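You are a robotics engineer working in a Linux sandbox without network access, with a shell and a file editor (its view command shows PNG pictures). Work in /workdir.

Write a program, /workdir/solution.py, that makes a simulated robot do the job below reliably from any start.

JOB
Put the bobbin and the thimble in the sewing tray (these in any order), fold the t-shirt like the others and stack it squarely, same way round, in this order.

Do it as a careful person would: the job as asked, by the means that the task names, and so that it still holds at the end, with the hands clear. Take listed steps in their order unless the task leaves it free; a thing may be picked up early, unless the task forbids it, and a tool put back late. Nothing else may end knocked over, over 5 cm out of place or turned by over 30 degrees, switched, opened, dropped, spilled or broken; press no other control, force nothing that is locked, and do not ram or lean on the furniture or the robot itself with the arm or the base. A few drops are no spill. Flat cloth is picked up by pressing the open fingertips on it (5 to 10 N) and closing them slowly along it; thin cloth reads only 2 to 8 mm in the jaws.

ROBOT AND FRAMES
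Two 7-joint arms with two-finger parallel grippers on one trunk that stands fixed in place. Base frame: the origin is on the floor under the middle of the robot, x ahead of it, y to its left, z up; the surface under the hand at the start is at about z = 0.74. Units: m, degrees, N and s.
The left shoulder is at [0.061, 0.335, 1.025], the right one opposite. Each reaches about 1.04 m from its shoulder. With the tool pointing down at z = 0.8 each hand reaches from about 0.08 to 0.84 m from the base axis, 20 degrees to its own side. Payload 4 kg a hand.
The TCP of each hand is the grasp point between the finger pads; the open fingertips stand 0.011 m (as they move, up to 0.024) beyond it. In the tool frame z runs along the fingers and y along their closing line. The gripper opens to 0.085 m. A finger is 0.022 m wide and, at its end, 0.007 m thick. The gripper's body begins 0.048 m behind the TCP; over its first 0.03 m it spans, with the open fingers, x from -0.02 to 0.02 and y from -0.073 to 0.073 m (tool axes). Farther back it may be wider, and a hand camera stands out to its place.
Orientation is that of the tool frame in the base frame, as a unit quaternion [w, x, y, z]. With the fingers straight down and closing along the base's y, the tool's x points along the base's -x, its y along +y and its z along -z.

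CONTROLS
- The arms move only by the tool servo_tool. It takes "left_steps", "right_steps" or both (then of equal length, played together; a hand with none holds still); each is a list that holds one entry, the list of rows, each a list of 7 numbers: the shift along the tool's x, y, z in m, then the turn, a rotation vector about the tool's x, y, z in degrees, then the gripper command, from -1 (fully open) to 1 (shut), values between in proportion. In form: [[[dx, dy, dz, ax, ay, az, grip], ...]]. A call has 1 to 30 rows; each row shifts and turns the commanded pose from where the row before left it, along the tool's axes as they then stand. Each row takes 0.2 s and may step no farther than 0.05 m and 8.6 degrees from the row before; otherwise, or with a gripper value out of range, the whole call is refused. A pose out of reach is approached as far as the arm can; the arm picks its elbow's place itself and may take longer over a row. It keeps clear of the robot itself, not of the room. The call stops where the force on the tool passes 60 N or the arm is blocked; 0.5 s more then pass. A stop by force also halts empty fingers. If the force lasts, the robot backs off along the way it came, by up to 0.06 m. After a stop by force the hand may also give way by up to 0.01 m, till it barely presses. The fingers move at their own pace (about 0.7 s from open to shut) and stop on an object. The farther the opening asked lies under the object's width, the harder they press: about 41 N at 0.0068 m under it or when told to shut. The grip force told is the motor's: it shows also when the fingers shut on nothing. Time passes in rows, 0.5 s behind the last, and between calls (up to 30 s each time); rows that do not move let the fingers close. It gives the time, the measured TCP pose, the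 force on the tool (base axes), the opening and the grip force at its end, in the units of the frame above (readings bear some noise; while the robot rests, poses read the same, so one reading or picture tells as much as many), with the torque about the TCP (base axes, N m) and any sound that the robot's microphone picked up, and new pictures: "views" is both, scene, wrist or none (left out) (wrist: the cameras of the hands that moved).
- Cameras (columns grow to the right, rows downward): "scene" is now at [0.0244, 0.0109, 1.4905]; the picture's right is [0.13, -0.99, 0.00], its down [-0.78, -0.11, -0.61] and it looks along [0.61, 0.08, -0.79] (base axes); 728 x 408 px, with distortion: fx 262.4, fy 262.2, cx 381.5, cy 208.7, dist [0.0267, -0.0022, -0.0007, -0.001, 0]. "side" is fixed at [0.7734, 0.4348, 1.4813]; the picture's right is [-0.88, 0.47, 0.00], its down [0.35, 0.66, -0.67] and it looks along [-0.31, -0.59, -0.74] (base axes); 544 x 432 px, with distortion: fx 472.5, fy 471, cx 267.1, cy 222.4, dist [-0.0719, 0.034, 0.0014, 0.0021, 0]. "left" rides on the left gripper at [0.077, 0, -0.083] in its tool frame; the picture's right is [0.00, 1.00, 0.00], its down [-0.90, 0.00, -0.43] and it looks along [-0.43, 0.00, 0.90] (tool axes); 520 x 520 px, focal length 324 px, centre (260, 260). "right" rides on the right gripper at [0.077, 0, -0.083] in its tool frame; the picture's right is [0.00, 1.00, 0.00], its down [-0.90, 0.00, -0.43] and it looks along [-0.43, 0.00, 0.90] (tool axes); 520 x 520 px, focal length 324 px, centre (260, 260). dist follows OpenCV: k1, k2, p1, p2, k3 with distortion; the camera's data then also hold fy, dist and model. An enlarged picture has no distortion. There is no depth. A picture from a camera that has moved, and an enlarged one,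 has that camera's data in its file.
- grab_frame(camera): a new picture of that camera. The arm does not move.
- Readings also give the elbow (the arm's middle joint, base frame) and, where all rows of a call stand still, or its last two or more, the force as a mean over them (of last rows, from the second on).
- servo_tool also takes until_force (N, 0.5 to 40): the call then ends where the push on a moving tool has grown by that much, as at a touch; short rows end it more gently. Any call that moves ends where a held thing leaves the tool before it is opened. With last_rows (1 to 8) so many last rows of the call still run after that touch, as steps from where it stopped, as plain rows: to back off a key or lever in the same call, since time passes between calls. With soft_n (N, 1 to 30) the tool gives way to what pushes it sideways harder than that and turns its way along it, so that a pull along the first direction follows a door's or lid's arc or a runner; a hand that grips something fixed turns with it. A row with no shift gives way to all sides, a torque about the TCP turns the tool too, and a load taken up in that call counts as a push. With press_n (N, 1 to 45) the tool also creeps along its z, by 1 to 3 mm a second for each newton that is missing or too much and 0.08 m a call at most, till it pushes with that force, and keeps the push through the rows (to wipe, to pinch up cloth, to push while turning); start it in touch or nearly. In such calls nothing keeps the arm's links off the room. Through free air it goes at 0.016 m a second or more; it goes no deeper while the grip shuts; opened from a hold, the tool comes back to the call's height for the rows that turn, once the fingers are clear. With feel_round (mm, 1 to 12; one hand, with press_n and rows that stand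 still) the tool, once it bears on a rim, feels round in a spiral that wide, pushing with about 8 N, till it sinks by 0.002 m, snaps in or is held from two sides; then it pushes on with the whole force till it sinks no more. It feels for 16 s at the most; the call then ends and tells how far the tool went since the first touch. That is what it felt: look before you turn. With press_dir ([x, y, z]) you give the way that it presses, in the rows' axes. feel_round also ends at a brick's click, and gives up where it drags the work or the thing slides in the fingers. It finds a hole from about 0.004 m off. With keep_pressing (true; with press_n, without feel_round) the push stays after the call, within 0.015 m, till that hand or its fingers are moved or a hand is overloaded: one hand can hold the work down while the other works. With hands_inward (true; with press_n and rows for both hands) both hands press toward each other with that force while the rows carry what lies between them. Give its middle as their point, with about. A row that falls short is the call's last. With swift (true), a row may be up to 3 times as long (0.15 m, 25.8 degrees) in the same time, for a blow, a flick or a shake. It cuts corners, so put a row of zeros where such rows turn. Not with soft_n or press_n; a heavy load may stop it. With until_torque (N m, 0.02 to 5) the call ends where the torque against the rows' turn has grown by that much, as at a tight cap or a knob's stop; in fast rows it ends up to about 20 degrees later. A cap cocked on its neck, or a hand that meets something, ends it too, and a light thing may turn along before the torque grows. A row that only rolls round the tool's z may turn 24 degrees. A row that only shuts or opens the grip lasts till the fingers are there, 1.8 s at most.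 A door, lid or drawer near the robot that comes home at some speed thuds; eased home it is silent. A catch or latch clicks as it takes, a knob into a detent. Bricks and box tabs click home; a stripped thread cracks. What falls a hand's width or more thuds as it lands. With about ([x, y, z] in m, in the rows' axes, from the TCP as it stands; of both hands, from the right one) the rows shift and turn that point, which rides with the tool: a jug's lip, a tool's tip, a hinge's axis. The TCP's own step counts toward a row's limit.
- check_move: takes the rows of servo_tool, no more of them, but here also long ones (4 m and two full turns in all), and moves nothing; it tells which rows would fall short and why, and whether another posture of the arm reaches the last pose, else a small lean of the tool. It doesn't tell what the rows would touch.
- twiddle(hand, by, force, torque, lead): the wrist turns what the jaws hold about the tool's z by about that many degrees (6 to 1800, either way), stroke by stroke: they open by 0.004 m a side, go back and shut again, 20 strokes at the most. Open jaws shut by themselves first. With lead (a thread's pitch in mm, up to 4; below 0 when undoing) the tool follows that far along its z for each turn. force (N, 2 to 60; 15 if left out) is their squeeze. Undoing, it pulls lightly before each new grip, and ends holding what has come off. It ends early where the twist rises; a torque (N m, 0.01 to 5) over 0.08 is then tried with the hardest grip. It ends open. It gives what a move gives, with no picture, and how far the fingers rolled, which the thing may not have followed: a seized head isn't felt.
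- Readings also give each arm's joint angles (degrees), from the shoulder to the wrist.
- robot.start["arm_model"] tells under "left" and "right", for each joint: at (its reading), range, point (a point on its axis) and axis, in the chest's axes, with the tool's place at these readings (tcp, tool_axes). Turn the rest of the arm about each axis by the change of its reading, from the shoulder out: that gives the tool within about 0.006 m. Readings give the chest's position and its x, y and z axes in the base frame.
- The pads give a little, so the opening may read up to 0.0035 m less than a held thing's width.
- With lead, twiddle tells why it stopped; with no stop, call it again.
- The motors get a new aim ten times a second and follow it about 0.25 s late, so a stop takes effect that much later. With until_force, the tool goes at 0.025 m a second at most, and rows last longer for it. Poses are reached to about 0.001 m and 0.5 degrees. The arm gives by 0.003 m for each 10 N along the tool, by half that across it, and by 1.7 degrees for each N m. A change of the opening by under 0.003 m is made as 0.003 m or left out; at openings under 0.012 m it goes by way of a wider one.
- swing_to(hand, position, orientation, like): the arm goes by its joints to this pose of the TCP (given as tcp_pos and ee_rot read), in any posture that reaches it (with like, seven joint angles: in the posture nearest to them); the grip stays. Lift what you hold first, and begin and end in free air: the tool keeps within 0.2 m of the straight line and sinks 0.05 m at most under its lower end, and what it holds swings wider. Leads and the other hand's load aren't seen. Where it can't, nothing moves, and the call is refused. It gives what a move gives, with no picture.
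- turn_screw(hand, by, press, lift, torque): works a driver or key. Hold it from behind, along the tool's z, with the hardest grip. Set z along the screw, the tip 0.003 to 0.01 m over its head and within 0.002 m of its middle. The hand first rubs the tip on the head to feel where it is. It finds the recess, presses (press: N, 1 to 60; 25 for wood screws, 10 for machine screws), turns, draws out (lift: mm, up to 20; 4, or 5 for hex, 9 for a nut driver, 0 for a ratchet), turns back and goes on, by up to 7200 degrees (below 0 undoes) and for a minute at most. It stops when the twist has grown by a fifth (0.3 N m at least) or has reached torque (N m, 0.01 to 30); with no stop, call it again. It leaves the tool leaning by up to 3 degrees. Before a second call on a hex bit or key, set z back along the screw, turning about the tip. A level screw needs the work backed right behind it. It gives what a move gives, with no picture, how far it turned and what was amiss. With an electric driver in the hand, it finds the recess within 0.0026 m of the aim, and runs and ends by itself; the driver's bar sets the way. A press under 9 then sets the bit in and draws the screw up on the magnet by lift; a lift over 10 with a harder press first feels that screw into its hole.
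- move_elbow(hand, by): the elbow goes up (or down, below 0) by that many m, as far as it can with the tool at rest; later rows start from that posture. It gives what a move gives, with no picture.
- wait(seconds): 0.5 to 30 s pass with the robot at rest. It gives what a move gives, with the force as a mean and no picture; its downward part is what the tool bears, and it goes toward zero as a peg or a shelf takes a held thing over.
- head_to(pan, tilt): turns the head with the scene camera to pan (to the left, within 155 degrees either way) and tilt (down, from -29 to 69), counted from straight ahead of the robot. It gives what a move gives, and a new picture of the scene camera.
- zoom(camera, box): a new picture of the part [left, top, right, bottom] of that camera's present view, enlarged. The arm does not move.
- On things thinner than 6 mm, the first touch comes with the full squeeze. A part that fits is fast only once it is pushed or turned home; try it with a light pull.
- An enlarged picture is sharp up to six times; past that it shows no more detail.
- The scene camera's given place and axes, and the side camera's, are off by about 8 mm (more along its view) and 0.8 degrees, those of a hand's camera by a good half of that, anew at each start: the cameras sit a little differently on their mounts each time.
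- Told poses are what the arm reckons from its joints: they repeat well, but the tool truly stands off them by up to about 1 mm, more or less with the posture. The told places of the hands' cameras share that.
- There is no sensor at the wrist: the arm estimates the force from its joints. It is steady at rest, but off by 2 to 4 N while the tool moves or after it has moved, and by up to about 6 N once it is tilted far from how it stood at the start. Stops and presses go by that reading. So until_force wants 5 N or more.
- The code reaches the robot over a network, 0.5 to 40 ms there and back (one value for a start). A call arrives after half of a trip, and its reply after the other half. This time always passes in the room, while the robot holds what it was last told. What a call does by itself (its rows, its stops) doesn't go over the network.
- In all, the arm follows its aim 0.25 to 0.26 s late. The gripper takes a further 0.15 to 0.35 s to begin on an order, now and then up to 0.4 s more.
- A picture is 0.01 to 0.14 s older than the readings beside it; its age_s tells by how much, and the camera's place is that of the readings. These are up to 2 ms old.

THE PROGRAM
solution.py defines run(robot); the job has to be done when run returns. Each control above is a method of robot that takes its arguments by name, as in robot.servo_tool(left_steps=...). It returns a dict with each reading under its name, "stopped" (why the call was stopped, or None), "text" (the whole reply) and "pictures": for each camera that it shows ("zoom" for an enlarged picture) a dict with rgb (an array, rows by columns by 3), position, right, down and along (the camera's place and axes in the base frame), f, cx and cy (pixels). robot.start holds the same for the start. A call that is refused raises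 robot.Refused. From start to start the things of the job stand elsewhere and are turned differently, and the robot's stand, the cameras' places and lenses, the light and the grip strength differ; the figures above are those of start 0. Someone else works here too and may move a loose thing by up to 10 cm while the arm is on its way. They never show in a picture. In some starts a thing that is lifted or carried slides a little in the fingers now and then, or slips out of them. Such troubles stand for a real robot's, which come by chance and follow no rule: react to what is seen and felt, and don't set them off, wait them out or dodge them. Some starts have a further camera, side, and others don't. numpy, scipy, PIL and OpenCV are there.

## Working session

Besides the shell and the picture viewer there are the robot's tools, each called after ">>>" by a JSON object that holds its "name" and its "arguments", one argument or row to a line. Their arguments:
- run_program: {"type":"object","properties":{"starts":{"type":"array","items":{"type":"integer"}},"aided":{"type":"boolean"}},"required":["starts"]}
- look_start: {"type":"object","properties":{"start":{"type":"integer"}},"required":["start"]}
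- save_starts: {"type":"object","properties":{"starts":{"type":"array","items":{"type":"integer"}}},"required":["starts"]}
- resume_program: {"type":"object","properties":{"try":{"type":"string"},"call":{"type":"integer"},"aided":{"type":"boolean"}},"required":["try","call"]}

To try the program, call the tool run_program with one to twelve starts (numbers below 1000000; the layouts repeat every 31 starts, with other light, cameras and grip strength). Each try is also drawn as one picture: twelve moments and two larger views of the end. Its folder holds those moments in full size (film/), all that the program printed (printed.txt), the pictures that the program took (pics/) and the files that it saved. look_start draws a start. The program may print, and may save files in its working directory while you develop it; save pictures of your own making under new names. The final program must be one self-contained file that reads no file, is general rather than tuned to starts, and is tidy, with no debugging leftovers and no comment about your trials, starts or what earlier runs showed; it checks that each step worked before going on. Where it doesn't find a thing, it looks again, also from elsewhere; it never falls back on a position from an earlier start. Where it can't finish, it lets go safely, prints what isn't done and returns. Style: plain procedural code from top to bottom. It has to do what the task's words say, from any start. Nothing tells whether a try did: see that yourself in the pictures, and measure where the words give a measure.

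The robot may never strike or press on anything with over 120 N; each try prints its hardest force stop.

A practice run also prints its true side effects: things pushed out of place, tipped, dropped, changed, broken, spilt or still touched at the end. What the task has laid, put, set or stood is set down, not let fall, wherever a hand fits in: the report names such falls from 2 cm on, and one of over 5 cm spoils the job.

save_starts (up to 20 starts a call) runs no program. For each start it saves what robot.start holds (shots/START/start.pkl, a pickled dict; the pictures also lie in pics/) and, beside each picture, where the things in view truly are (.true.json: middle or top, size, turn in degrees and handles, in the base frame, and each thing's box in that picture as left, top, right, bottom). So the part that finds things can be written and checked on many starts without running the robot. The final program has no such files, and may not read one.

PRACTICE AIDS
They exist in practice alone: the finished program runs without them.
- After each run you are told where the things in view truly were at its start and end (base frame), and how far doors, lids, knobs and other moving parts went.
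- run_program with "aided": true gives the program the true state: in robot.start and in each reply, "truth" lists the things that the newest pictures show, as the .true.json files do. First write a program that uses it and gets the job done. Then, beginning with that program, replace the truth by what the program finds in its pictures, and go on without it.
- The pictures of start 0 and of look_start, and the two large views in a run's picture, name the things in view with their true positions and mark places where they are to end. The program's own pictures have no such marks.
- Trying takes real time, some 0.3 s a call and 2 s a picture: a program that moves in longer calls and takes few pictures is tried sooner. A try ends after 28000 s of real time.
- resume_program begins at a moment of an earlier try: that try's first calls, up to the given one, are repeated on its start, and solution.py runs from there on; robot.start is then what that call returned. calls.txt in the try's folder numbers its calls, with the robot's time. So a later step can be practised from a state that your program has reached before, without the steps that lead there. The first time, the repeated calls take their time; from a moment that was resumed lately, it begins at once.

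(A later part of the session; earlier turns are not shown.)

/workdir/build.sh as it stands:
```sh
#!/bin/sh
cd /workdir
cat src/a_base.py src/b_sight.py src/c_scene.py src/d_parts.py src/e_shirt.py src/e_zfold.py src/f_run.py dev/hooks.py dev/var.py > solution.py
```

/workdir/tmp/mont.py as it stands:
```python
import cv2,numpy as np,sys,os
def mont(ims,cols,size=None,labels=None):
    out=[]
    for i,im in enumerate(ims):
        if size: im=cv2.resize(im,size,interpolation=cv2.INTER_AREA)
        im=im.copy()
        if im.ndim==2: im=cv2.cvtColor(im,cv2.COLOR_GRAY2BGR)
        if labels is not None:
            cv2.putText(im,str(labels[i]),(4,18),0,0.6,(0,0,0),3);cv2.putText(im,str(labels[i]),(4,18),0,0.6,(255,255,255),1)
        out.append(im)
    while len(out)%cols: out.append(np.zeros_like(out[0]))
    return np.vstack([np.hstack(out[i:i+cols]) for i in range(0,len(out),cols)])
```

```bash
cd /workdir && cat src/d_parts.py; cat tmp/x.py; cat dry.sh; for s in 10 0; do echo == $s; cut -c1-260 runs/028_start$s/log.txt; done
```

```text
# ---------------------------------------------------------------- the bobbin and the thimble

# Each part's kind of pixel, the level at which its patch lies, its radius, and the fingertips' height for the grip.
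PARTS = {"bobbin": ("pink", 0.026, 0.015, 0.009), "thimble": ("metal", 0.02, 0.01, 0.005)}


def find_part(views, name, near, within):
    """Where the part stands, or None."""
    kind, level, radius, _ = PARTS[name]
    cell = 0.001 if within < 0.2 else 0.002
    grid = grid_round(near, within, cell)
    off = norm(grid_round((0, 0), 0.03, cell))
    disc, ring = (off < 0.8 * radius).astype(np.float32), ((off > radius + 0.008) & (off < radius + 0.015)).astype(np.float32)
    scores, patches = [], []
    for view in views:
        patch = sample(view, kind, at_height(grid, level))
        patch[on_table(behind(view, grid, level, 0.0)) < (0.002 if kind == "metal" else -0.03)] = np.nan
        seen = cv2.filter2D(np.isfinite(patch).astype(np.float32), -1, disc / disc.sum()) > 0.8
        patches.append(np.nan_to_num(patch))
        score = cv2.filter2D(patches[-1], -1, disc / disc.sum()) - 2 * cv2.filter2D(patches[-1], -1, ring / ring.sum())
        scores.append(np.where(seen, score, np.nan))
    score = np.nansum(scores, 0) / (np.isfinite(scores).sum(0) + 0.3)
    score[(on_table(grid, 0.03) < 0.03) | (clutter_gap(grid) < 0.03) | (box_gap(grid, state["pile"]) < 0)] = 0
    score -= 0.3 * np.maximum(norm(grid - state["middle"]) - 0.4, 0)
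    trace("part", name, score.max(), grid[np.unravel_index(score.argmax(), score.shape)])  #D
    if score.max() < 0.2:
        return None
    place = grid[np.unravel_index(score.argmax(), score.shape)]
    for _ in range(3):
        weights = np.sum(patches, 0) * (norm(grid - place) < radius + 0.009)
        place = np.average(grid.reshape(-1, 2), 0, weights.ravel())
    return place


def search_part(robot, name, near):
    """Looks for the part at the given place and then all round it. Gives its place, or None, and the last views."""
    depth, length = heading(state["table"][0]), heading(state["table"][0] + 90)
    for aside, distance in ((0 * depth, 0.3), (-0.12 * depth, 0.42), (0.2 * length, 0.42), (-0.2 * length, 0.42), (0.2 * depth, 0.42)):
        hand = min(HANDS, key=lambda h: norm(near + aside - shoulder(h)))
        views = look(robot, near + aside, distance, hand=hand)
        place = find_part(views, name, near + aside, 0.19 if distance < 0.4 else 0.35) if views else None
        if place is not None:
            break
    return place, views


def awkwardness(views, name, place):
    """For each yaw in steps of 15 degrees, how much is in the open fingers' way or points a corner at them."""
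    kind, level, radius, _ = PARTS[name]
    yaws = np.arange(0, 180, 15)
    out = np.arange(radius + 0.012, 0.055, 0.003)
    feet = np.array([(a, b) for a in np.r_[out, -out] for b in np.arange(-0.014, 0.015, 0.004)])
    points = place + feet[:, :1] * heading(yaws + 90)[:, None] + feet[:, 1:] * heading(yaws)[:, None]
    busy = sum(agreed(views, other, at_height(points, 0.015)) for other in ("cloth", "blue", "pink", "metal"))
    corners = place + (radius + 0.002) * heading(yaws[:, None] + np.add.outer([0, 90, 180, 270], [-14, -7, 0, 7, 14]).ravel())
    return dict(zip(yaws, 30 * busy.mean(1) + 30 * agreed(views, kind, at_height(corners, level - 0.006)).mean(1) ** 2))


def plan_part(name, place, slot, views):
    """A way that takes the part at its place and sets it down at the slot in the tray."""
    low = PARTS[name][3]
    costs, routes = awkwardness(views, name, place), []
    across = state["tray"][1]
    for hand in sorted(HANDS, key=lambda h: max(norm(place - shoulder(h)), norm(slot - shoulder(h)))):
        options = []
        for yaw in sorted(costs, key=lambda y: costs[y] + abs(wrap(y - middle_yaw(hand, place), 180)) / 90)[:2]:
            end = yaw + wrap(across - yaw, 180)
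            upright = (8, 8, 3)
            options.append((costs[yaw], [
                key(place, 0.14, yaw, FIRM), key(place, 0.06, yaw, upright), key(place, low, yaw, upright),
                key(place, low + 0.04, yaw, upright), key(slot, low + 0.04, end, upright),
                key(slot, low + 0.002, end, upright), key(slot, 0.13, end, FIRM)]))
        routes.append(plan({hand: options}))
        if routes[-1][0] < 6:
            break
    return min(routes, key=lambda route: route[0])


def pick_and_place(robot, name, place, slot, views):
    """One try at putting the part into the tray. Gives where to look for the part next."""
    radius = PARTS[name][2]
    spots = set_out(robot, plan_part(name, place, slot, views))
    (hand, way), = spots.items()
    state["grip"][hand] = grip_for(0.085)
    for _ in range(3):
        glide(robot, {hand: way[1:2]}, views="wrist")
        seen = find_part([view_of(state["now"], hand)], name, place, 0.04) if hand in state["now"]["pictures"] else None
        trace("hover", name, hand, place, seen)  #D
        if seen is None or norm(seen - place) > 0.02:
            glide(robot, {hand: way[:1]})
            return place
        shift, place = seen - place, seen
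        way[:4, :2] += shift
        if norm(shift) < 0.005:
            break
    hold_still(robot, {hand: 2 * radius + 0.026})
    if not glide(robot, {hand: way[1:3]}, 0.02):
        hold_still(robot, {hand: 0})
    held = 1.4 * radius < opening(hand) < 2 * radius + 0.012
    trace("grip", name, opening(hand), held)  #D
    if held and not glide(robot, {hand: way[3:5]}, 0.03) and opening(hand) > radius:
        glide(robot, {hand: way[5:6]}, 0.005, until_force=6)
        trace("set", here(hand), state["now"]["stopped"])  #D
    place = here(hand)[:2]
    hold_still(robot, {hand: 2 * radius + 0.016})
    glide(robot, {hand: [raised(here(hand), 0.11)]})
    return place


def put_parts_in_tray(robot, survey_views):
    """Puts both parts into the tray and sees that they are there. Gives the names of those that are not."""
    places = {name: find_part(survey_views, name, state["middle"], 0.6) for name in PARTS}
    left_out = []
    for name in PARTS:
        place, views = places[name], survey_views
        if place is None:
            place, views = search_part(robot, name, (state["middle"] + state["tray"][0]) / 2)
        for _ in range(8):
            if place is None or box_gap(place, state["tray"]) < -0.008:
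                break
            centre, angle, size = state["tray"]
            slots = [centre + side * size[0] * 0.21 * heading(angle) for side in (1, -1)]
            inside = [p for other, p in places.items() if other != name and p is not None and box_gap(p, state["tray"]) < 0]
            slot = max(slots, key=lambda s: norm(s - inside[0]) if inside else -norm(s - place))
            place, views = search_part(robot, name, pick_and_place(robot, name, place, slot, views))
        places[name] = place
        if place is None or box_gap(place, state["tray"]) > -0.008:
            left_out.append(name)
    return left_out
import sys; sys.path.insert(0,'/workdir/tmp')
from mont import *
import glob
runs=[r for n in sys.argv[1].split(',') for r in sorted(glob.glob(f'/workdir/runs/{n}_*'),key=lambda r:int(r.split('start')[-1]))]
pats=sys.argv[2].split(',');sz=int(sys.argv[3]);ims=[];lab=[]
for r in runs:
  for p in pats:
    fs=sorted(glob.glob(f'{r}/{p}.jpg'),key=os.path.getmtime)
    ims.append(cv2.resize(cv2.imread(fs[-1]),(sz,sz),interpolation=cv2.INTER_AREA) if fs else np.zeros((sz,sz,3),np.uint8));lab.append(r.split('/')[-1].replace('start','')+' '+p.strip('_*') if p==pats[0] else '')
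cv2.imwrite('/workdir/tmp/a.png',mont(ims,int(sys.argv[4]) if len(sys.argv)>4 else len(pats),None,lab))
cd /workdir; ./build.sh; python3 tmp/dry.py 24 10 6 8 28 12 23 16 22 4 9 27 30 14 15 > tmp/d1.txt 2>&1 &
python3 tmp/dry.py 0 1 2 3 5 7 11 13 17 18 19 20 21 25 26 29 > tmp/d2.txt 2>&1; wait
== 10
0 TUNE {'low3': 0.04, 'open3': 0.05}
58 pile [ 0.644 -0.601] 33 [0.164 0.161 0.164 0.161] [4.124 1.636 1.843 1.919] [-0.015 -0.003]
58 mount ([-2.8  0.1  1.8 -0.2 -0.3 -0.2] [-2.7 -0.8 -7.7 -0.3 -0.   0.5]) table (-0.3041 0.3553) (0.9953 0.739) tray ([ 0.528 -0.161] 96.34 [0.127 0.099]) pile ([ 0.644 -0.601] 33 [0.164 0.161]) rest ([  0.38    0.445   1.02  199.696   0.      0.   ] [   0.37
58 part bobbin 0.6095 [ 0.402 -0.15 ]
58 part thimble 0.7726 [ 0.464 -0.418]
73 part bobbin 0.5226 [ 0.399 -0.151]
73 hover bobbin right [ 0.406 -0.152] [ 0.402 -0.148]
74 part bobbin 0.5248 [ 0.399 -0.152]
74 hover bobbin right [ 0.402 -0.148] [ 0.402 -0.148]
78 grip bobbin 0.0296 True
82 set [  0.525  -0.134   0.752 -83.676   0.076   0.085] None
90 part bobbin 0.6413 [ 0.523 -0.134]
94 part thimble 0.6421 [ 0.463 -0.418]
94 hover thimble right [ 0.464 -0.417] [ 0.465 -0.418]
99 grip thimble 0.0184 True
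104 set [   0.531   -0.187    0.749 -263.676    0.085   -0.076] None
114 part thimble 0.7659 [ 0.529 -0.187]
114 left out ()
114 lies (1.038 [ 0.563 -0.356] 89.7 0.02461 0.00443)
125 heap (85.3 69.69 57.73 43.81 36.14) top 0.81
125 route lay 9.414 {'left': 0, 'right': 0} real 141 None
125     left (5,13,-10) (1,26,0) (5,11,-9) (9,5,-14) (25,1,-10) (50,10,-26) (51,32,-26) (45,29,-23) (37,5,-6) (35,1,-2) (35,0,-0) (35,-0,-0) (35,-0,-0)
125     right (-227,0,0) (-227,0,0) (-227,-0,0) (-227,-0,0) (-214,0,1) (-203,-0,5) (-208,31,7) (-207,26,6) (-201,-18,4) (-200,-5,1) (-200,-1,0) (-200,-0,0) (-200,-0,0)
146 pinch left [ 0.561 -0.302  0.746  1.06  26.934 -0.098] 0 32
151 pinch left [ 0.559 -0.308  0.747  1.412 26.351 -0.138] 0.0016 39.6
156 pinch right [   0.527   -0.461    0.741 -227.134    0.197    0.164] 0.0016 39.7
161 carry None (0.0016 0.0016)
169 carry None (0.0016 0.0016)
190 flat (([ 0.567 -0.357] 90.36) 0.004465 0.02054) top 0.787
190 route side 13.19 {'left': 0, 'right': 0} real 363 (147.4 186.5)
190     left (56,-5,-7) (57,-2,-4) (57,1,-2) (58,1,1) (59,-0,3) (60,-23,3) (61,-20,-11) (60,-20,-17) (65,-16,-20) (63,-22,-37)
190     right (-263,0,1) (-263,0,1) (-263,0,1) (-263,-0,0) (-264,0,-0) (-264,-18,-1) (-263,-35,-1) (-263,-40,-1) (-262,-36,-3) (-256,-29,-6)
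211 pinch left [ 0.376 -0.126  0.743 57.029 -1.973 -3.812] 0.0024 39.7
215 pinch right [   0.459   -0.336    0.741 -263.353    0.467    0.352] 0.0032 40.2
219 carry None (0.0024 0.0032)
244 side-1 (([ 0.564 -0.349] 80.62) 0.005335 [[-0.032 -0.037 -0.04  -0.039 -0.036 -0.048 -0.017] [ 0.117  0.118  0.12   0.12   0.165  0.191  0.145]]) top 0.789
244 route side 10.13 {'left': 1, 'right': 1} real 567 (41.39 -10.27)
244     left (132,20,-15) (132,16,-18) (132,19,-14) (132,19,-13) (132,21,-14) (132,16,-1) (132,37,-6) (132,42,-3) (131,42,-3) (131,43,-6)
244     right (-280,-0,-0) (-280,-0,-0) (-280,-0,-0) (-280,-0,-0) (-280,-1,-1) (-281,14,-7) (-282,23,-15) (-283,23,-22) (-283,22,-21) (-283,29,-16)
244 tight travel -0.06704 0.012 ((right [ -7.  47.   1.  61.  -0.  72. -93.]) (left [31. 69.  1. 25. -3. 61. 18.]))
248 tight travel -0.06987 0.012 ((left [-20.   5.  -0. 101.   0.  73.   0.]) (right [-21.   5.  -0. 101.   0.  73.   0.]) (left [31. 69.  1. 25. -3. 61. 18.]) (right [ -7.  47.   1.  61.  -0.  72. -93.]))
250 tight travel -0.06987 0.012 ((left [-20.   5.  -0. 101.   0.  73.   0.]) (right [-21.   5.  -0. 101.   0.  73.   0.]) (left [31. 69.  1. 25. -3. 61. 18.]) (right [ -7.  47.   1.  61.  -0.  72. -93.]))
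251 GIVEUP the arms found no clear way
== 0
0 TUNE {'sidepat': 1, 'comb': 0.04, 'combup': 0.006}
57 pile [ 0.733 -0.321] 6 [0.166 0.163 0.166 0.163] [3.626 1.755 1.972 1.97 ] [-0.015  0.004]
57 mount ([-3.7 -3.5  6.7 -0.1  0.3 -0.1] [ 0.1 -1.9 -0.9 -0.   0.3  0.6]) table (-0.2382 0.4036) (1.046 0.4898) tray ([0.632 0.139] 180 [0.128 0.098]) pile ([ 0.733 -0.321] 6 [0.166 0.163]) rest ([  0.38    0.445   1.02  199.762   0.      0.   ] [   0.399   -
57 part bobbin 0.6456 [ 0.542 -0.038]
57 part thimble 0.7633 [0.504 0.032]
75 part bobbin 0.4279 [ 0.518 -0.049]
75 hover bobbin left [ 0.543 -0.035] [ 0.516 -0.047]
82 part bobbin 0.6644 [ 0.486 -0.047]
89 part bobbin 0.5186 [ 0.487 -0.044]
89 hover bobbin left [ 0.489 -0.047] [ 0.49  -0.046]
94 grip bobbin 0.0296 True
99 set [  0.606   0.14    0.753 180.344  -0.23    0.343] stopped in row 8 (left hand): the force on the tool changed by as much as was asked; the commanded pose now lies on the row's line, as far along as the tool got
104 part bobbin 0.6478 [0.605 0.138]
106 part thimble 0.6596 [0.504 0.032]
106 hover thimble left [0.504 0.032] [0.504 0.032]
110 grip thimble 0.0189 True
115 set [  0.66    0.139   0.749 180.115   0.344   0.   ] None
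121 part thimble 0.7047 [0.661 0.139]
121 left out ()
121 lies (0.7169 [ 0.623 -0.1  ] 89.76 0.02189 0.004163)
133 heap (84.24 73.36 58.87 47.76) top 0.81
133 route lay 10.36 {'left': 0, 'right': 0} real 147 None
133     left (159,8,-4) (155,6,-3) (155,6,-3) (155,6,-4) (186,-5,-5) (229,1,-30) (239,36,-19) (231,30,-25) (214,-14,-14) (212,-4,-3) (211,-0,-0) (211,-0,-0) (211,-0,-0)
133     right (-79,1,-2) (-78,1,-1) (-78,0,-1) (-78,-0,0) (-49,1,-1) (-21,14,2) (-20,45,19) (-23,42,12) (-22,0,1) (-22,0,0) (-22,0,0) (-22,0,0) (-22,0,0)
148 pinch left [  0.733  -0.025   0.744 155.129   6.321  -3.272] 0.0015 41.1
152 pinch right [  0.632  -0.152   0.742 -77.499   0.269   0.518] 0 31.7
156 pinch right [  0.636  -0.151   0.742 -77.409   0.483   0.053] 0.0015 40.9
162 carry None (0.0015 0.0015)
170 carry None (0.0015 0.0015)
184 flat (([ 0.621 -0.109] 86.82) 0.005637 0.02368) top 0.786
184 route side 13.26 {'left': 1, 'right': 1} real 369 (-148.7 -124)
184     left (120,-1,-5) (121,1,-2) (121,1,0) (121,1,1) (122,1,2) (122,-14,1) (123,-24,-5) (125,-22,-17) (128,-14,-16) (134,-11,-15)
184     right (-35,0,-1) (-34,0,-0) (-34,0,-0) (-34,0,-0) (-34,1,0) (-34,-16,1) (-34,-31,2) (-33,-30,3) (-32,-23,4) (-30,-20,5)
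198 pinch left [  0.446   0.127   0.742 121.534   1.721  -1.62 ] 0.0022 40.8
203 pinch right [  0.524  -0.082   0.743 -33.936   1.01    0.171] 0.0033 40.7
206 carry None (0.0022 0.0033)
210 pat 0 {'right': 0}
259 GIVEUP the shirt is not to be seen
```

```bash
cd /workdir && for s in 1 2 7 13 18 23 28 14 6 30; do echo == $s; grep -v -E '^[0-9]+ +(left|right) |part |hover|grip |set |carry None| pile |left out' runs/028_start$s/log.txt | cut -c1-230; done
```

```text
== 1
0 TUNE {}
108 lies (0.3637 [ 0.533 -0.098] 90.26 0.02191 0.0005366)
122 heap (83.76 67.46 59.11 43.81 36.07 35.99 35.41) top 0.81
122 route lay 5.945 {'left': 0, 'right': 0} real 129 None
147 pinch left [ 0.563  0.047  0.743 -8.947  1.801 -0.486] 0.0021 31.2
151 pinch right [   0.492   -0.099    0.742 -243.914    0.668   -0.012] 0 26
156 pinch right [   0.497   -0.097    0.742 -243.343   -0.023   -0.255] 0.0017 31.6
190 flat (([ 0.536 -0.104] 89.87) 0.005124 0.0238) top 0.787
190 route side 2.544 {'left': 1, 'right': 0} real 357 (-140.2 185)
211 pinch left [  0.353   0.128   0.742 129.945   0.256   0.007] 0.0023 31.8
215 pinch right [   0.427   -0.072    0.742 -265.218    0.395    0.26 ] 0.0032 31.4
242 side-1 (([ 0.545 -0.106] 84.49) 0.008161 [[-0.043 -0.039 -0.039 -0.033 -0.027 -0.039  0.014] [ 0.12   0.115  0.123  0.123  0.168  0.188  0.125]]) top 0.798
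242 route side 6.176 {'left': 0, 'right': 1} real 554 (-31.14 5.828)
242 refused left [-19.    5.2   1.9 101.4  -0.4  73.3   0.8] [ 16.973  65.408   1.372  27.628  -1.679  84.323 104.847] it found no way there; nothing moved
254 refused left [-1.5 35.4  1.1 64.5 -0.9 78.8 52.8] [ 16.973  65.408   1.372  27.628  -1.679  84.323 104.847] it found no way there; nothing moved
256 refused left [ 7.5 50.6  0.8 45.9 -1.1 81.6 78.9] [ 16.973  65.408   1.372  27.628  -1.679  84.323 104.847] it found no way there; nothing moved
281 pinch left [ 0.742  0.122  0.742 58.566  0.144  0.212] 0.0032 31.3
289 pinch right [   0.659   -0.079    0.742 -264.324    0.231    0.255] 0.0027 12.4
296 tight travel -0.03083 0.012 ((left [-21.   5.  -0. 101.   0.  73.   0.]) (right [  9.  27.  -6.  81. -21.  66.  77.]))
298 tight travel -0.02118 0.012 ((left [-21.   5.  -0. 101.   0.  73.   0.]) (right [ -5.   5.  -0. 101.   0.  73.   0.]) (right [  9.  27.  -6.  81. -21.  66.  77.]))
320 side1 (([ 0.519 -0.108] 82.35) 0.006876 [[-0.062 -0.067 -0.077 -0.083 -0.076 -0.088 -0.067] [ 0.064  0.062  0.057  0.046  0.05   0.057  0.057]]) top 0.802
320 route hem 20.51 {'left': 0, 'right': 0} real 755 (265.4 265.4)
347 pinch left [ 0.485 -0.086  0.745 -3.326  2.403 -0.184] 0.0023 31.9
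352 pinch right [   0.563   -0.09     0.745 -181.835   -5.033    0.654] 0.0036 31.6
379 bundle ([0.548 0.07 ] 88.05) 0.149 0.1563 top 0.814
379 route stack 4.225 {'right': 0} real 928 None
390 scooped 0.004 [   0.55     0.114    0.762 -181.95     1.948   54.981]
400 carry stopped in row 11 (right hand): the arm was blocked (upper arm on something outside); the commanded pose is now the measured one (0.0032)
416 END {'corners': [[0.48, -0.293, 0.811], [0.505, -0.391, 0.812], [0.657, -0.369, 0.752], [0.602, -0.22, 0.749]], 'top_z': 0.851, 'neck': [0.58, -0.264, 0.77]} real 1051
416 pat 0 {'right': 0}
450 END {'corners': [[0.467, -0.292, 0.788], [0.502, -0.395, 0.784], [0.659, -0.368, 0.75], [0.589, -0.206, 0.75]], 'top_z': 0.825, 'neck': [0.579, -0.264, 0.77]} real 1138
== 2
0 TUNE {'sidepat': 3}
0 tight travel -0.02379 0.012 ((left [ 45.   1.  -1. 103.   8.  68. -48.]) (right [ -6.   5.  -0. 101.   0.  73.   0.]))
120 lies (0.2203 [ 0.433 -0.256] 94.74 0.02474 0.07043)
136 heap (88.35 70.18 60.23 49.77) top 0.81
136 route lay 1.254 {'left': 0, 'right': 0} real 145 None
160 pinch left [  0.54   -0.036   0.743 -17.266   2.39   -1.059] 0 21.3
165 pinch left [  0.539  -0.041   0.743 -17.379   3.217  -0.955] 0.0021 28.1
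169 pinch right [   0.457   -0.175    0.742 -249.064    0.289    0.218] 0 20.9
174 pinch right [   0.462   -0.174    0.742 -248.97     0.136    0.602] 0.0016 27.5
207 flat (([ 0.439 -0.259] 95.3) 0.007114 0.03409) top 0.763
207 route side 2.176 {'left': 1, 'right': 0} real 406 (-140.5 186.4)
229 pinch left [  0.231  -0.037   0.742 129.177   0.104  -0.049] 0.0021 27.5
233 pinch right [   0.325   -0.25     0.742 -263.676    0.624   -1.02 ] 0.0029 28
239 pat 0 {'right': 0}
277 side-1 (([ 0.445 -0.257] 90.72) 0.005552 [[-0.066 -0.074 -0.076 -0.081 -0.082 -0.085 -0.085] [ 0.122  0.116  0.12   0.118  0.17   0.192  0.137]]) top 0.776
277 route side 8.268 {'left': 0, 'right': 1} real 615 (-27 -13.01)
277 tight travel -0.02195 0.012 ((right [ 5. 33. -0. 88. -1. 59. 73.]) (left [ 33.  57.   2.  46.   1.  77. -96.]))
292 pinch left [  0.622  -0.018   0.742 243.343   0.293   0.181] 0.0023 28.4
300 pinch right [   0.557   -0.225    0.743 -102.752    0.126    0.394] 0.0031 12.4
308 pat 0 {'right': 0}
350 side1 (([ 0.443 -0.267] 90.04) 0.006843 [[-0.06  -0.069 -0.072 -0.076 -0.073 -0.073 -0.069] [ 0.094  0.091  0.092  0.091  0.087  0.09   0.093]]) top 0.78
350 route hem 4.059 {'left': 1, 'right': 0} real 864 (230.8 270.8)
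350 tight travel 0.012 -0.02934 ((right [ 7. 35.  0. 86. -1. 60. -7.]) (left [ 60.  61.   1.  38.  -2.  80. -20.]))
379 pinch left [  0.403  -0.264   0.745 140.739   0.47   -0.046] 0.0029 28.1
383 tight travel 0.012 -0.02766 ((left [-20.   5.  -0. 101.   0.  73.   0.]) (right [  0.  18.  -7. 108. -26.  54.  98.]))
400 bundle ([ 0.455 -0.271] 90.89) 0.3268 0.1619 top 0.78
400 route stack0 1378 {'right': 0} real 965 None
400 worst (r.clutter -0.4@2 r.side -5.5@1)
400 goal 3.96 ([ 0.447 -0.183] 129.7)
434 bundle ([ 0.452 -0.197] 127.5) 0.3302 0.1581 top 0.779
434 route stack 6.925 {'right': 0} real 1031 None
453 scooped 0.0021 [   0.425   -0.161    0.768 -142.525  -33.583   43.295]
467 END {'corners': [[0.202, 0.021, 0.75], [0.395, -0.232, 0.75], [0.504, -0.156, 0.748], [0.314, 0.095, 0.749]], 'top_z': 0.779, 'neck': [0.257, 0.061, 0.742]} real 1079
467 pat 0 {'right': 0}
498 END {'corners': [[0.202, 0.021, 0.75], [0.395, -0.232, 0.75], [0.504, -0.156, 0.748], [0.314, 0.095, 0.749]], 'top_z': 0.779, 'neck': [0.257, 0.061, 0.742]} real 1114
== 7
0 TUNE {'sidepat': 1, 'comb': 0.04, 'combup': 0.006, 'low3': 0.04, 'open3': 0.05}
111 lies (0.6196 [ 0.552 -0.143] 84.78 0.02028 0.01489)
125 heap (87.11 67.61 59.32 53.84 35.45) top 0.81
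125 route lay 7.027 {'left': 0, 'right': 0} real 137 None
138 pinch left [  0.614  -0.044   0.744 145.306   0.041  -0.253] 0.0016 36
142 pinch right [  0.49   -0.151   0.742 -87.245   0.411  -0.233] 0 27.9
147 pinch right [  0.495  -0.151   0.742 -86.597   0.412  -0.231] 0.0016 35.9
174 flat (([ 0.544 -0.156] 82.2) 0.004791 0.02836) top 0.786
174 route side 5.624 {'left': 1, 'right': 0} real 356 (-155.3 173.6)
194 pinch left [  0.397   0.099   0.742 114.653   0.544  -0.213] 0.0024 35.8
198 pinch right [   0.439   -0.119    0.743 -276.162   -0.017   -0.324] 0.0032 35.7
205 pat 0 {'right': 0}
232 side-1 (([ 0.574 -0.16 ] 80.12) 0.006119 [[-0.048 -0.052 -0.043 -0.034 -0.028 -0.028 -0.035] [ 0.122  0.114  0.124  0.123  0.168  0.19   0.127]]) top 0.808
232 route side 6.337 {'left': 1, 'right': 1} real 558 (42.84 -0.0006809)
232 tight travel -0.01889 0.012 ((right [12. 51.  1. 53. -1. 76. 79.]) (left [20. 67.  1. 26. -3. 74. 27.]))
247 pinch left [  0.794   0.049   0.744 133.164   8.667  -8.885] 0.0028 35.8
251 pinch right [  0.688  -0.147   0.742 -89.919   0.324   0.162] 0.0024 35.7
259 pat 0 {'right': 0}
284 side1 (([ 0.542 -0.156] 85.35) 0.008489 [[-0.07  -0.073 -0.071 -0.074 -0.075 -0.068 -0.06 ] [ 0.07   0.06   0.052  0.044  0.047  0.045  0.04 ]]) top 0.795
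284 route hem 14.06 {'left': 0, 'right': 0} real 711 (266.6 266.6)
316 pinch left [ 0.497 -0.131  0.744 -3.44   2.858 -0.315] 0.0044 8.6
320 pinch right [   0.59    -0.137    0.745 -183.332   -7.454    0.217] 0.004 35.5
350 bundle ([0.533 0.013] 79.23) 0.1388 0.142 top 0.81
350 route stack 6.741 {'right': 0} real 940 None
362 scooped 0.0076 [   0.541    0.057    0.762 -190.782    8.584   54.05 ]
389 END {'corners': [[0.496, -0.345, 0.82], [0.501, -0.477, 0.817], [0.675, -0.444, 0.78], [0.655, -0.321, 0.788]], 'top_z': 0.836, 'neck': [0.628, -0.349, 0.787]} real 1088
389 pat 0 {'right': 0}
423 END {'corners': [[0.475, -0.357, 0.79], [0.494, -0.479, 0.79], [0.673, -0.446, 0.773], [0.651, -0.317, 0.788]], 'top_z': 0.825, 'neck': [0.63, -0.349, 0.787]} real 1203
== 13
0 TUNE {'sidepat': 1, 'comb': 0.04, 'combup': 0.006}
139 lies (0.5271 [ 0.475 -0.157] 69.79 0.03217 0.003465)
156 heap (83.83 70.79 62.39 52.7 40.28) top 0.81
156 route lay 6.197 {'left': 0, 'right': 0} real 172 None
178 pinch left [  0.514  -0.042   0.742 158.909   0.43   -0.197] 0 23.1
182 pinch left [  0.511  -0.044   0.743 159.267   0.03   -0.471] 0.002 28.9
186 pinch right [   0.42    -0.173    0.742 -257.087    0.428    0.538] 0 22.5
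191 pinch right [   0.424   -0.172    0.742 -257.087   -0.269    0.214] 0.0016 28.7
225 flat (([ 0.477 -0.161] 67) 0.007045 0.02732) top 0.76
225 route side 6.422 {'left': 1, 'right': 0} real 429 (-163.8 158.4)
239 pinch left [  0.385   0.12    0.743 106.26    0.275   0.367] 0.0024 29
243 pinch right [   0.383   -0.102    0.742 -111.762    0.379    0.257] 0.0024 28.5
250 pat 0 {'right': 0}
250 tight travel -0.03443 0.012 ((left [-20.   5.  -0. 101.   0.  73.   0.]) (right [ 31.  30.   0. 103.  -0.  47. -54.]))
285 side-1 (([ 0.485 -0.167] 69.56) 0.004174 [[-0.05  -0.058 -0.064 -0.07  -0.072 -0.074 -0.077] [ 0.118  0.12   0.12   0.12   0.169  0.193  0.132]]) top 0.776
285 route side 6.086 {'left': 1, 'right': 1} real 606 (30.88 -26.17)
285 tight travel -0.07904 0.012 ((right [11. 36.  0. 83. -0. 61. 53.]) (left [25. 67.  1. 25. -2. 79. 34.]))
290 tight travel -0.07894 0.012 ((left [-20.   5.  -0. 101.   0.  73.   0.]) (right [ -6.   5.  -0. 101.   0.  73.   0.]) (left [25. 67.  1. 25. -2. 79. 34.]) (right [11. 36.  0. 83. -0. 61. 53.]))
292 tight travel -0.07894 0.012 ((left [-20.   5.  -0. 101.   0.  73.   0.]) (right [ -6.   5.  -0. 101.   0.  73.   0.]) (left [25. 67.  1. 25. -2. 79. 34.]) (right [11. 36.  0. 83. -0. 61. 53.]))
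293 GIVEUP the arms found no clear way
== 18
0 TUNE {'sidepat': 3, 'low3': 0.04, 'open3': 0.05}
121 lies (1.097 [ 0.744 -0.229] 135.2 0.02374 0.002984)
137 heap (80.48 68.46 55.79 43.78) top 0.81
137 route lay 4.405 {'left': 0, 'right': 0} real 158 None
159 pinch left [  0.581  -0.073   0.742 173.577   0.884  -0.624] 0.0016 37.3
163 pinch right [   0.525   -0.223    0.742 -239.746    0.412    0.028] 0 29.8
168 pinch right [   0.527   -0.222    0.742 -239.589    0.127   -0.469] 0.0016 37.4
200 flat (([ 0.751 -0.235] 130.4) 0.007517 0.03193) top 0.759
200 route side 10.47 {'left': 1, 'right': 1} real 372 (-98.24 -58.87)
220 pinch left [  0.449  -0.197   0.742 171.739   0.     -0.   ] 0.002 37.3
224 pinch right [   0.67    -0.296    0.742 -148.565    0.189    0.172] 0.0035 36.8
231 pat 0 {'right': 0}
231 tight travel -0.001184 0.012 ((left [-21.   5.  -0. 101.   0.  73.   0.]) (right [ 8. 52.  1. 59. -1. 69. 33.]))
260 side-1 (([ 0.768 -0.222] 133.3) 0.005338 [[-0.07  -0.06  -0.067 -0.071 -0.073 -0.077 -0.076] [ 0.11   0.118  0.123  0.121  0.169  0.194  0.143]]) top 0.776
260 route side 4.845 {'left': 0, 'right': 1} real 600 (14.81 36.24)
260 tight travel -0.03702 0.012 ((right [ 10.  67.   1.  23.  -2.  70. -64.]) (left [21. 66.  2. 26. -1. 85. 55.]))
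265 tight travel -0.03525 0.012 ((left [-21.   5.  -0. 101.   0.  73.   0.]) (right [-20.   5.  -0. 101.   0.  73.   0.]) (left [21. 66.  2. 26. -1. 85. 55.]) (right [ 10.  67.   1.  23.  -2.  70. -64.]))
267 tight travel -0.03525 0.012 ((left [-21.   5.  -0. 101.   0.  73.   0.]) (right [-20.   5.  -0. 101.   0.  73.   0.]) (left [21. 66.  2. 26. -1. 85. 55.]) (right [ 10.  67.   1.  23.  -2.  70. -64.]))
268 GIVEUP the arms found no clear way
== 23
0 TUNE {'sidepat': 3, 'low3': 0.04, 'open3': 0.05}
116 lies (1.941 [ 0.821 -0.222] 134.8 0.03045 0.01447)
130 heap (110.3 73.6 65.4 52.7 38.84 35.99) top 0.81
130 route lay 13.91 {'left': 0, 'right': 0} real 151 None
154 pinch left [ 0.708 -0.118  0.744 -8.311 12.884 -1.742] 0 28.1
160 pinch left [ 0.705 -0.124  0.745 -8.311 12.615 -2.298] 0.002 37.1
168 pinch right [   0.652   -0.265    0.742 -209.073   -0.575    0.978] 0.002 8.5
200 flat (([ 0.825 -0.208] 138.9) 0.006747 0.03626) top 0.768
200 route side 18.81 {'left': 0, 'right': 1} real 431 (178.3 -55.72)
220 pinch left [ 0.521 -0.183  0.743 87.973  0.734  4.85 ] 0.0024 36.9
224 pinch right [   0.744   -0.281    0.743 -145.702    0.362   -0.008] 0.0036 36.4
232 pat 0.0003419 {'right': 0}
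262 side-1 (([ 0.843 -0.199] 133.6) 0.005663 [[-0.071 -0.062 -0.069 -0.074 -0.076 -0.078 -0.078] [ 0.117  0.117  0.122  0.123  0.17   0.195  0.141]]) top 0.777
262 route side 9.558 {'left': 1, 'right': 1} real 617 (-266.5 59.23)
262 tight travel -0.03219 0.012 ((left [-20.   5.  -0. 101.   0.  73.   0.]) (left [ 18.  67.   2.  26.  -0.  75. -21.]) (right [ 12.  68.   1.  28.  -1.  50. -42.]))
267 tight travel -0.03219 0.012 ((left [-20.   5.  -0. 101.   0.  73.   0.]) (right [-21.   5.  -0. 101.   0.  73.   0.]) (left [ 18.  67.   2.  26.  -0.  75. -21.]) (right [ 12.  68.   1.  28.  -1.  50. -42.]))
268 tight travel -0.03219 0.012 ((left [-20.   5.  -0. 101.   0.  73.   0.]) (right [-21.   5.  -0. 101.   0.  73.   0.]) (left [ 18.  67.   2.  26.  -0.  75. -21.]) (right [ 12.  68.   1.  28.  -1.  50. -42.]))
270 GIVEUP the arms found no clear way
== 28
0 TUNE {'sidepat': 3, 'low3': 0.04, 'open3': 0.05}
108 lies (0.2843 [ 0.473 -0.248] 90.3 0.02389 0.0004479)
121 heap (84.52 66.43 58.43 50.97) top 0.81
121 route lay 3.669 {'left': 0, 'right': 0} real 132 None
121 tight travel -0.01802 0.012 ((right [  7.  20.  -0. 112.  -0.  49. -97.]) (left [41. 66.  2. 26. -1. 86. -6.]))
143 pinch left [  0.599  -0.138   0.744 145.087  -0.506  -0.081] 0.0027 22
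147 pinch right [   0.475   -0.245    0.741 -270.324    0.486   -0.001] 0.0019 22
181 flat (([ 0.471 -0.258] 88.14) 0.005531 0.02244) top 0.786
181 route side 2.085 {'left': 1, 'right': 0} real 394 (-146.9 193.1)
201 pinch left [  0.292  -0.014   0.742 123.181   0.21    0.147] 0.0027 21.9
205 pinch right [   0.362   -0.22     0.742 -257.087    0.787    0.252] 0.0032 21.6
212 pat 0 {'right': 0}
212 tight travel -0.03159 0.012 ((left [-21.   5.  -0. 101.   0.  73.   0.]) (right [ 18.  23.  -0. 117.   0.  40. -20.]))
254 side-1 (([ 0.5   -0.272] 88.46) 0.006719 [[-0.049 -0.044 -0.037 -0.03  -0.023 -0.02  -0.029] [ 0.119  0.119  0.126  0.123  0.164  0.188  0.125]]) top 0.799
254 route side 7.527 {'left': 0, 'right': 0} real 617 (-38.96 -60.08)
254 tight travel -0.06226 0.012 ((right [ 3. 39.  0. 78. -1. 64. 28.]) (left [31. 67.  2. 25. -1. 85. 98.]))
259 tight travel -0.06201 0.012 ((left [-21.   5.  -0. 101.   0.  73.   0.]) (right [-20.   5.  -0. 101.   0.  73.   0.]) (left [31. 67.  2. 25. -1. 85. 98.]) (right [ 3. 39.  0. 78. -1. 64. 28.]))
260 tight travel -0.06201 0.012 ((left [-21.   5.  -0. 101.   0.  73.   0.]) (right [-20.   5.  -0. 101.   0.  73.   0.]) (left [31. 67.  2. 25. -1. 85. 98.]) (right [ 3. 39.  0. 78. -1. 64. 28.]))
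262 GIVEUP the arms found no clear way
== 14
0 TUNE {'sidepat': 3}
100 lies (4.266 [0.551 0.312] 115.2 0.008535 0.08958)
109 heap (86.29 72.62 47.81 45.98 38.99) top 0.81
109 route lay 1246 {'left': 0, 'right': 0} real 127 None
109 worst (r.reach -5.0@6)
109 route lay 1109 {'left': 0, 'right': 0} real 139 None
109 worst (r.J6 -0.4@6 r.clutter -5.1@3 r.reach -2.7@7 r.table -0.9@3)
109 route lay 1106 {'left': 0, 'right': 0} real 155 None
109 worst (r.reach -3.0@6)
109 route lay 1315 {'left': 0, 'right': 0} real 167 None
109 worst (r.reach -6.3@6)
109 GIVEUP the shirt is out of the arms' safe reach
== 6
0 TUNE {'sidepat': 3, 'low3': 0.04, 'open3': 0.05}
111 lies (0.8855 [ 0.71  -0.345] 120.2 0.02396 0.06067)
125 heap (79.54 67.28 56.97 50.03) top 0.81
125 route lay 8.69 {'left': 0, 'right': 0} real 144 None
146 pinch left [  0.719  -0.161   0.745 162.525  16.952  -5.633] 0.0016 38.7
150 pinch right [   0.62    -0.292    0.742 -253.74     0.206    1.421] 0.0016 39.1
183 flat (([ 0.719 -0.345] 121.5) 0.006572 0.02996) top 0.768
183 route side 9.333 {'left': 1, 'right': 0} real 369 (-109.9 211.1)
199 pinch left [  0.433  -0.248   0.741 159.964   0.02    0.113] 0.0023 38.8
204 pinch right [   0.629   -0.384    0.742 -238.822    0.512   -0.025] 0.0027 39
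211 pat 0 {'right': 0}
245 side-1 (([ 0.71  -0.347] 115.4) 0.005509 [[-0.035 -0.045 -0.054 -0.06  -0.07  -0.077 -0.079] [ 0.119  0.113  0.12   0.12   0.169  0.196  0.136]]) top 0.775
245 route side 4.111 {'left': 1, 'right': 1} real 563 (72.79 1.642)
267 pinch left [  0.773  -0.046   0.743 162.253  13.725  -4.469] 0.0027 38.7
275 pinch right [  0.784  -0.3     0.742 -88.703   0.397   0.734] 0.0023 10.4
283 pat 0 {'right': 0}
317 side1 (([ 0.711 -0.354] 120.1) 0.006016 [[-0.043 -0.046 -0.047 -0.048 -0.056 -0.062 -0.064] [ 0.065  0.112  0.109  0.095  0.085  0.085  0.087]]) top 0.781
317 route hem 17.59 {'left': 2, 'right': 0} real 749 (215.4 305.4)
317 tight travel 0.012 -0.01054 ((right [ 4. 63.  0. 28. -5. 78. 29.]) (left [48. 71.  1. 27. -2. 45.  8.]))
342 pinch left [  0.68   -0.358   0.751 126.006  21.367 -29.468] 0.0023 38.9
348 pinch right [   0.77    -0.273    0.743 -144.471    0.913    0.533] 0.0023 38.7
355 tight travel 0.012 -0.0001083 ((right [ 16.  38.   0.  64.  -1.  78. -76.]) (left [-21.   5.  -0. 101.   0.  73.   0.]))
368 bundle ([ 0.628 -0.208] 116.7) 0.1663 0.1621 top 0.794
368 route stack 3.507 {'right': 0} real 871 None
386 scooped 0.007 [   0.608   -0.168    0.763 -153.342  -24.676   49.154]
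415 END {'corners': [[0.691, -0.407, 0.808], [0.726, -0.541, 0.794], [0.878, -0.493, 0.781], [0.84, -0.359, 0.783]], 'top_z': 0.826, 'neck': [0.864, -0.429, 0.78]} real 1021
415 pat 0.1263 {'right': 0}
448 END {'corners': [[0.684, -0.407, 0.788], [0.723, -0.542, 0.785], [0.876, -0.494, 0.785], [0.838, -0.36, 0.783]], 'top_z': 0.814, 'neck': [0.861, -0.43, 0.782]} real 1138
== 30
0 TUNE {'sidepat': 1, 'comb': 0.04, 'combup': 0.006}
0 tight travel -0.01331 0.012 ((left [ 30.  22.   1.  77.   5.  71. -31.]) (right [ -5.   5.  -0. 101.   0.  73.   0.]))
117 lies (2.979 [ 0.506 -0.091] 70.19 0.005294 0.09064)
131 heap (81.34 68.22 59.32 42.63 35.84) top 0.81
131 route lay 4.334 {'left': 0, 'right': 0} real 155 None
153 pinch left [  0.62   -0.063   0.744 -13.554   0.883  -0.336] 0.002 30.8
156 pinch right [  0.544  -0.207   0.743 -66.999   0.509  -0.062] 0 23.7
162 pinch right [  0.548  -0.206   0.742 -66.49   -0.159  -0.033] 0.0016 31.3
192 flat (([ 0.498 -0.098] 64.8) 0.00732 0.03663) top 0.787
192 route side 7.473 {'left': 0, 'right': 0} real 407 (111.5 153.9)
205 pinch left [  0.418   0.187   0.742 201.901   0.247  -0.069] 0.0029 30.5
210 pinch right [   0.411   -0.033    0.742 -115.989    0.255    0.024] 0.0032 30.3
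217 pat 0 {'right': 0}
245 side-1 (([ 0.502 -0.092] 58) 0.006291 [[-0.037 -0.045 -0.044 -0.037 -0.027 -0.039 -0.034] [ 0.107  0.122  0.121  0.121  0.17   0.192  0.123]]) top 0.796
245 route side 5.68 {'left': 0, 'right': 1} real 608 (-63.59 -0.2348)
259 pinch left [  0.79    0.023   0.745 204.49   17.84    7.408] 0.0029 30.7
264 pinch right [  0.627  -0.108   0.743 -90.324  -0.242   0.244] 0.0036 31.1
272 pat 0 {'right': 0}
272 tight travel -0.01282 0.012 ((left [-21.   5.  -0. 101.   0.  73.   0.]) (right [ 25.  44.   1.  75.  -0.  61. -56.]))
298 side1 (([ 0.468 -0.09 ] 44.31) 0.007696 [[-0.06  -0.056 -0.049 -0.049 -0.057 -0.067 -0.05 ] [ 0.044  0.058  0.063  0.057  0.053  0.045  0.042]]) top 0.8
298 route hem 10.96 {'left': 0, 'right': 0} real 775 (225.3 225.3)
325 pinch left [  0.503  -0.021   0.745 135.352   5.357  -5.671] 0.004 10.9
334 pinch right [   0.543   -0.059    0.746 -224.929   -8.448    8.711] 0.004 11.1
356 bundle ([0.587 0.041] 39.74) 0.1331 0.1271 top 0.826
356 route stack0 1230 {'right': 0} real 1016 None
356 worst (r.J6 -3.0@1)
356 goal 3.419 ([0.731 0.022] 66.19)
380 bundle ([0.728 0.029] 67.92) 0.1329 0.123 top 0.811
380 route stack 3.559 {'right': 0} real 1094 None
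392 scooped 0.0072 [   0.744    0.07     0.76  -202.08    20.676   50.963]
418 END {'corners': [[0.632, -0.397, 0.791], [0.809, -0.403, 0.768], [0.827, -0.328, 0.76], [0.678, -0.279, 0.79]], 'top_z': 0.838, 'neck': [0.827, -0.367, 0.773]} real 1211
418 pat 0 {'right': 0}
448 END {'corners': [[0.649, -0.296, 0.788], [0.62, -0.399, 0.779], [0.818, -0.396, 0.765], [0.823, -0.322, 0.757]], 'top_z': 0.832, 'neck': [0.83, -0.356, 0.775]} real 1347
```

```bash
cd /workdir && ls runs/028_start0 runs/028_start0/film; python3 tmp/x.py 028 'flat_*,side-1_*,side1_*,bundle_*,pre,end' 220 12
```

```text
runs/028_start0:
calls.txt
film
film.png
flatH_2.jpg
flat_2.jpg
heapH_1.jpg
heap_1.jpg
log.txt
map.jpg
pics
printed.txt
solution.py
state.pkl

runs/028_start0/film:
00_0s.png
01_28s.png
02_38s.png
03_69s.png
04_88s.png
05_100s.png
06_119s.png
07_140s.png
08_170s.png
09_201s.png
10_225s.png
11_259s.png
```

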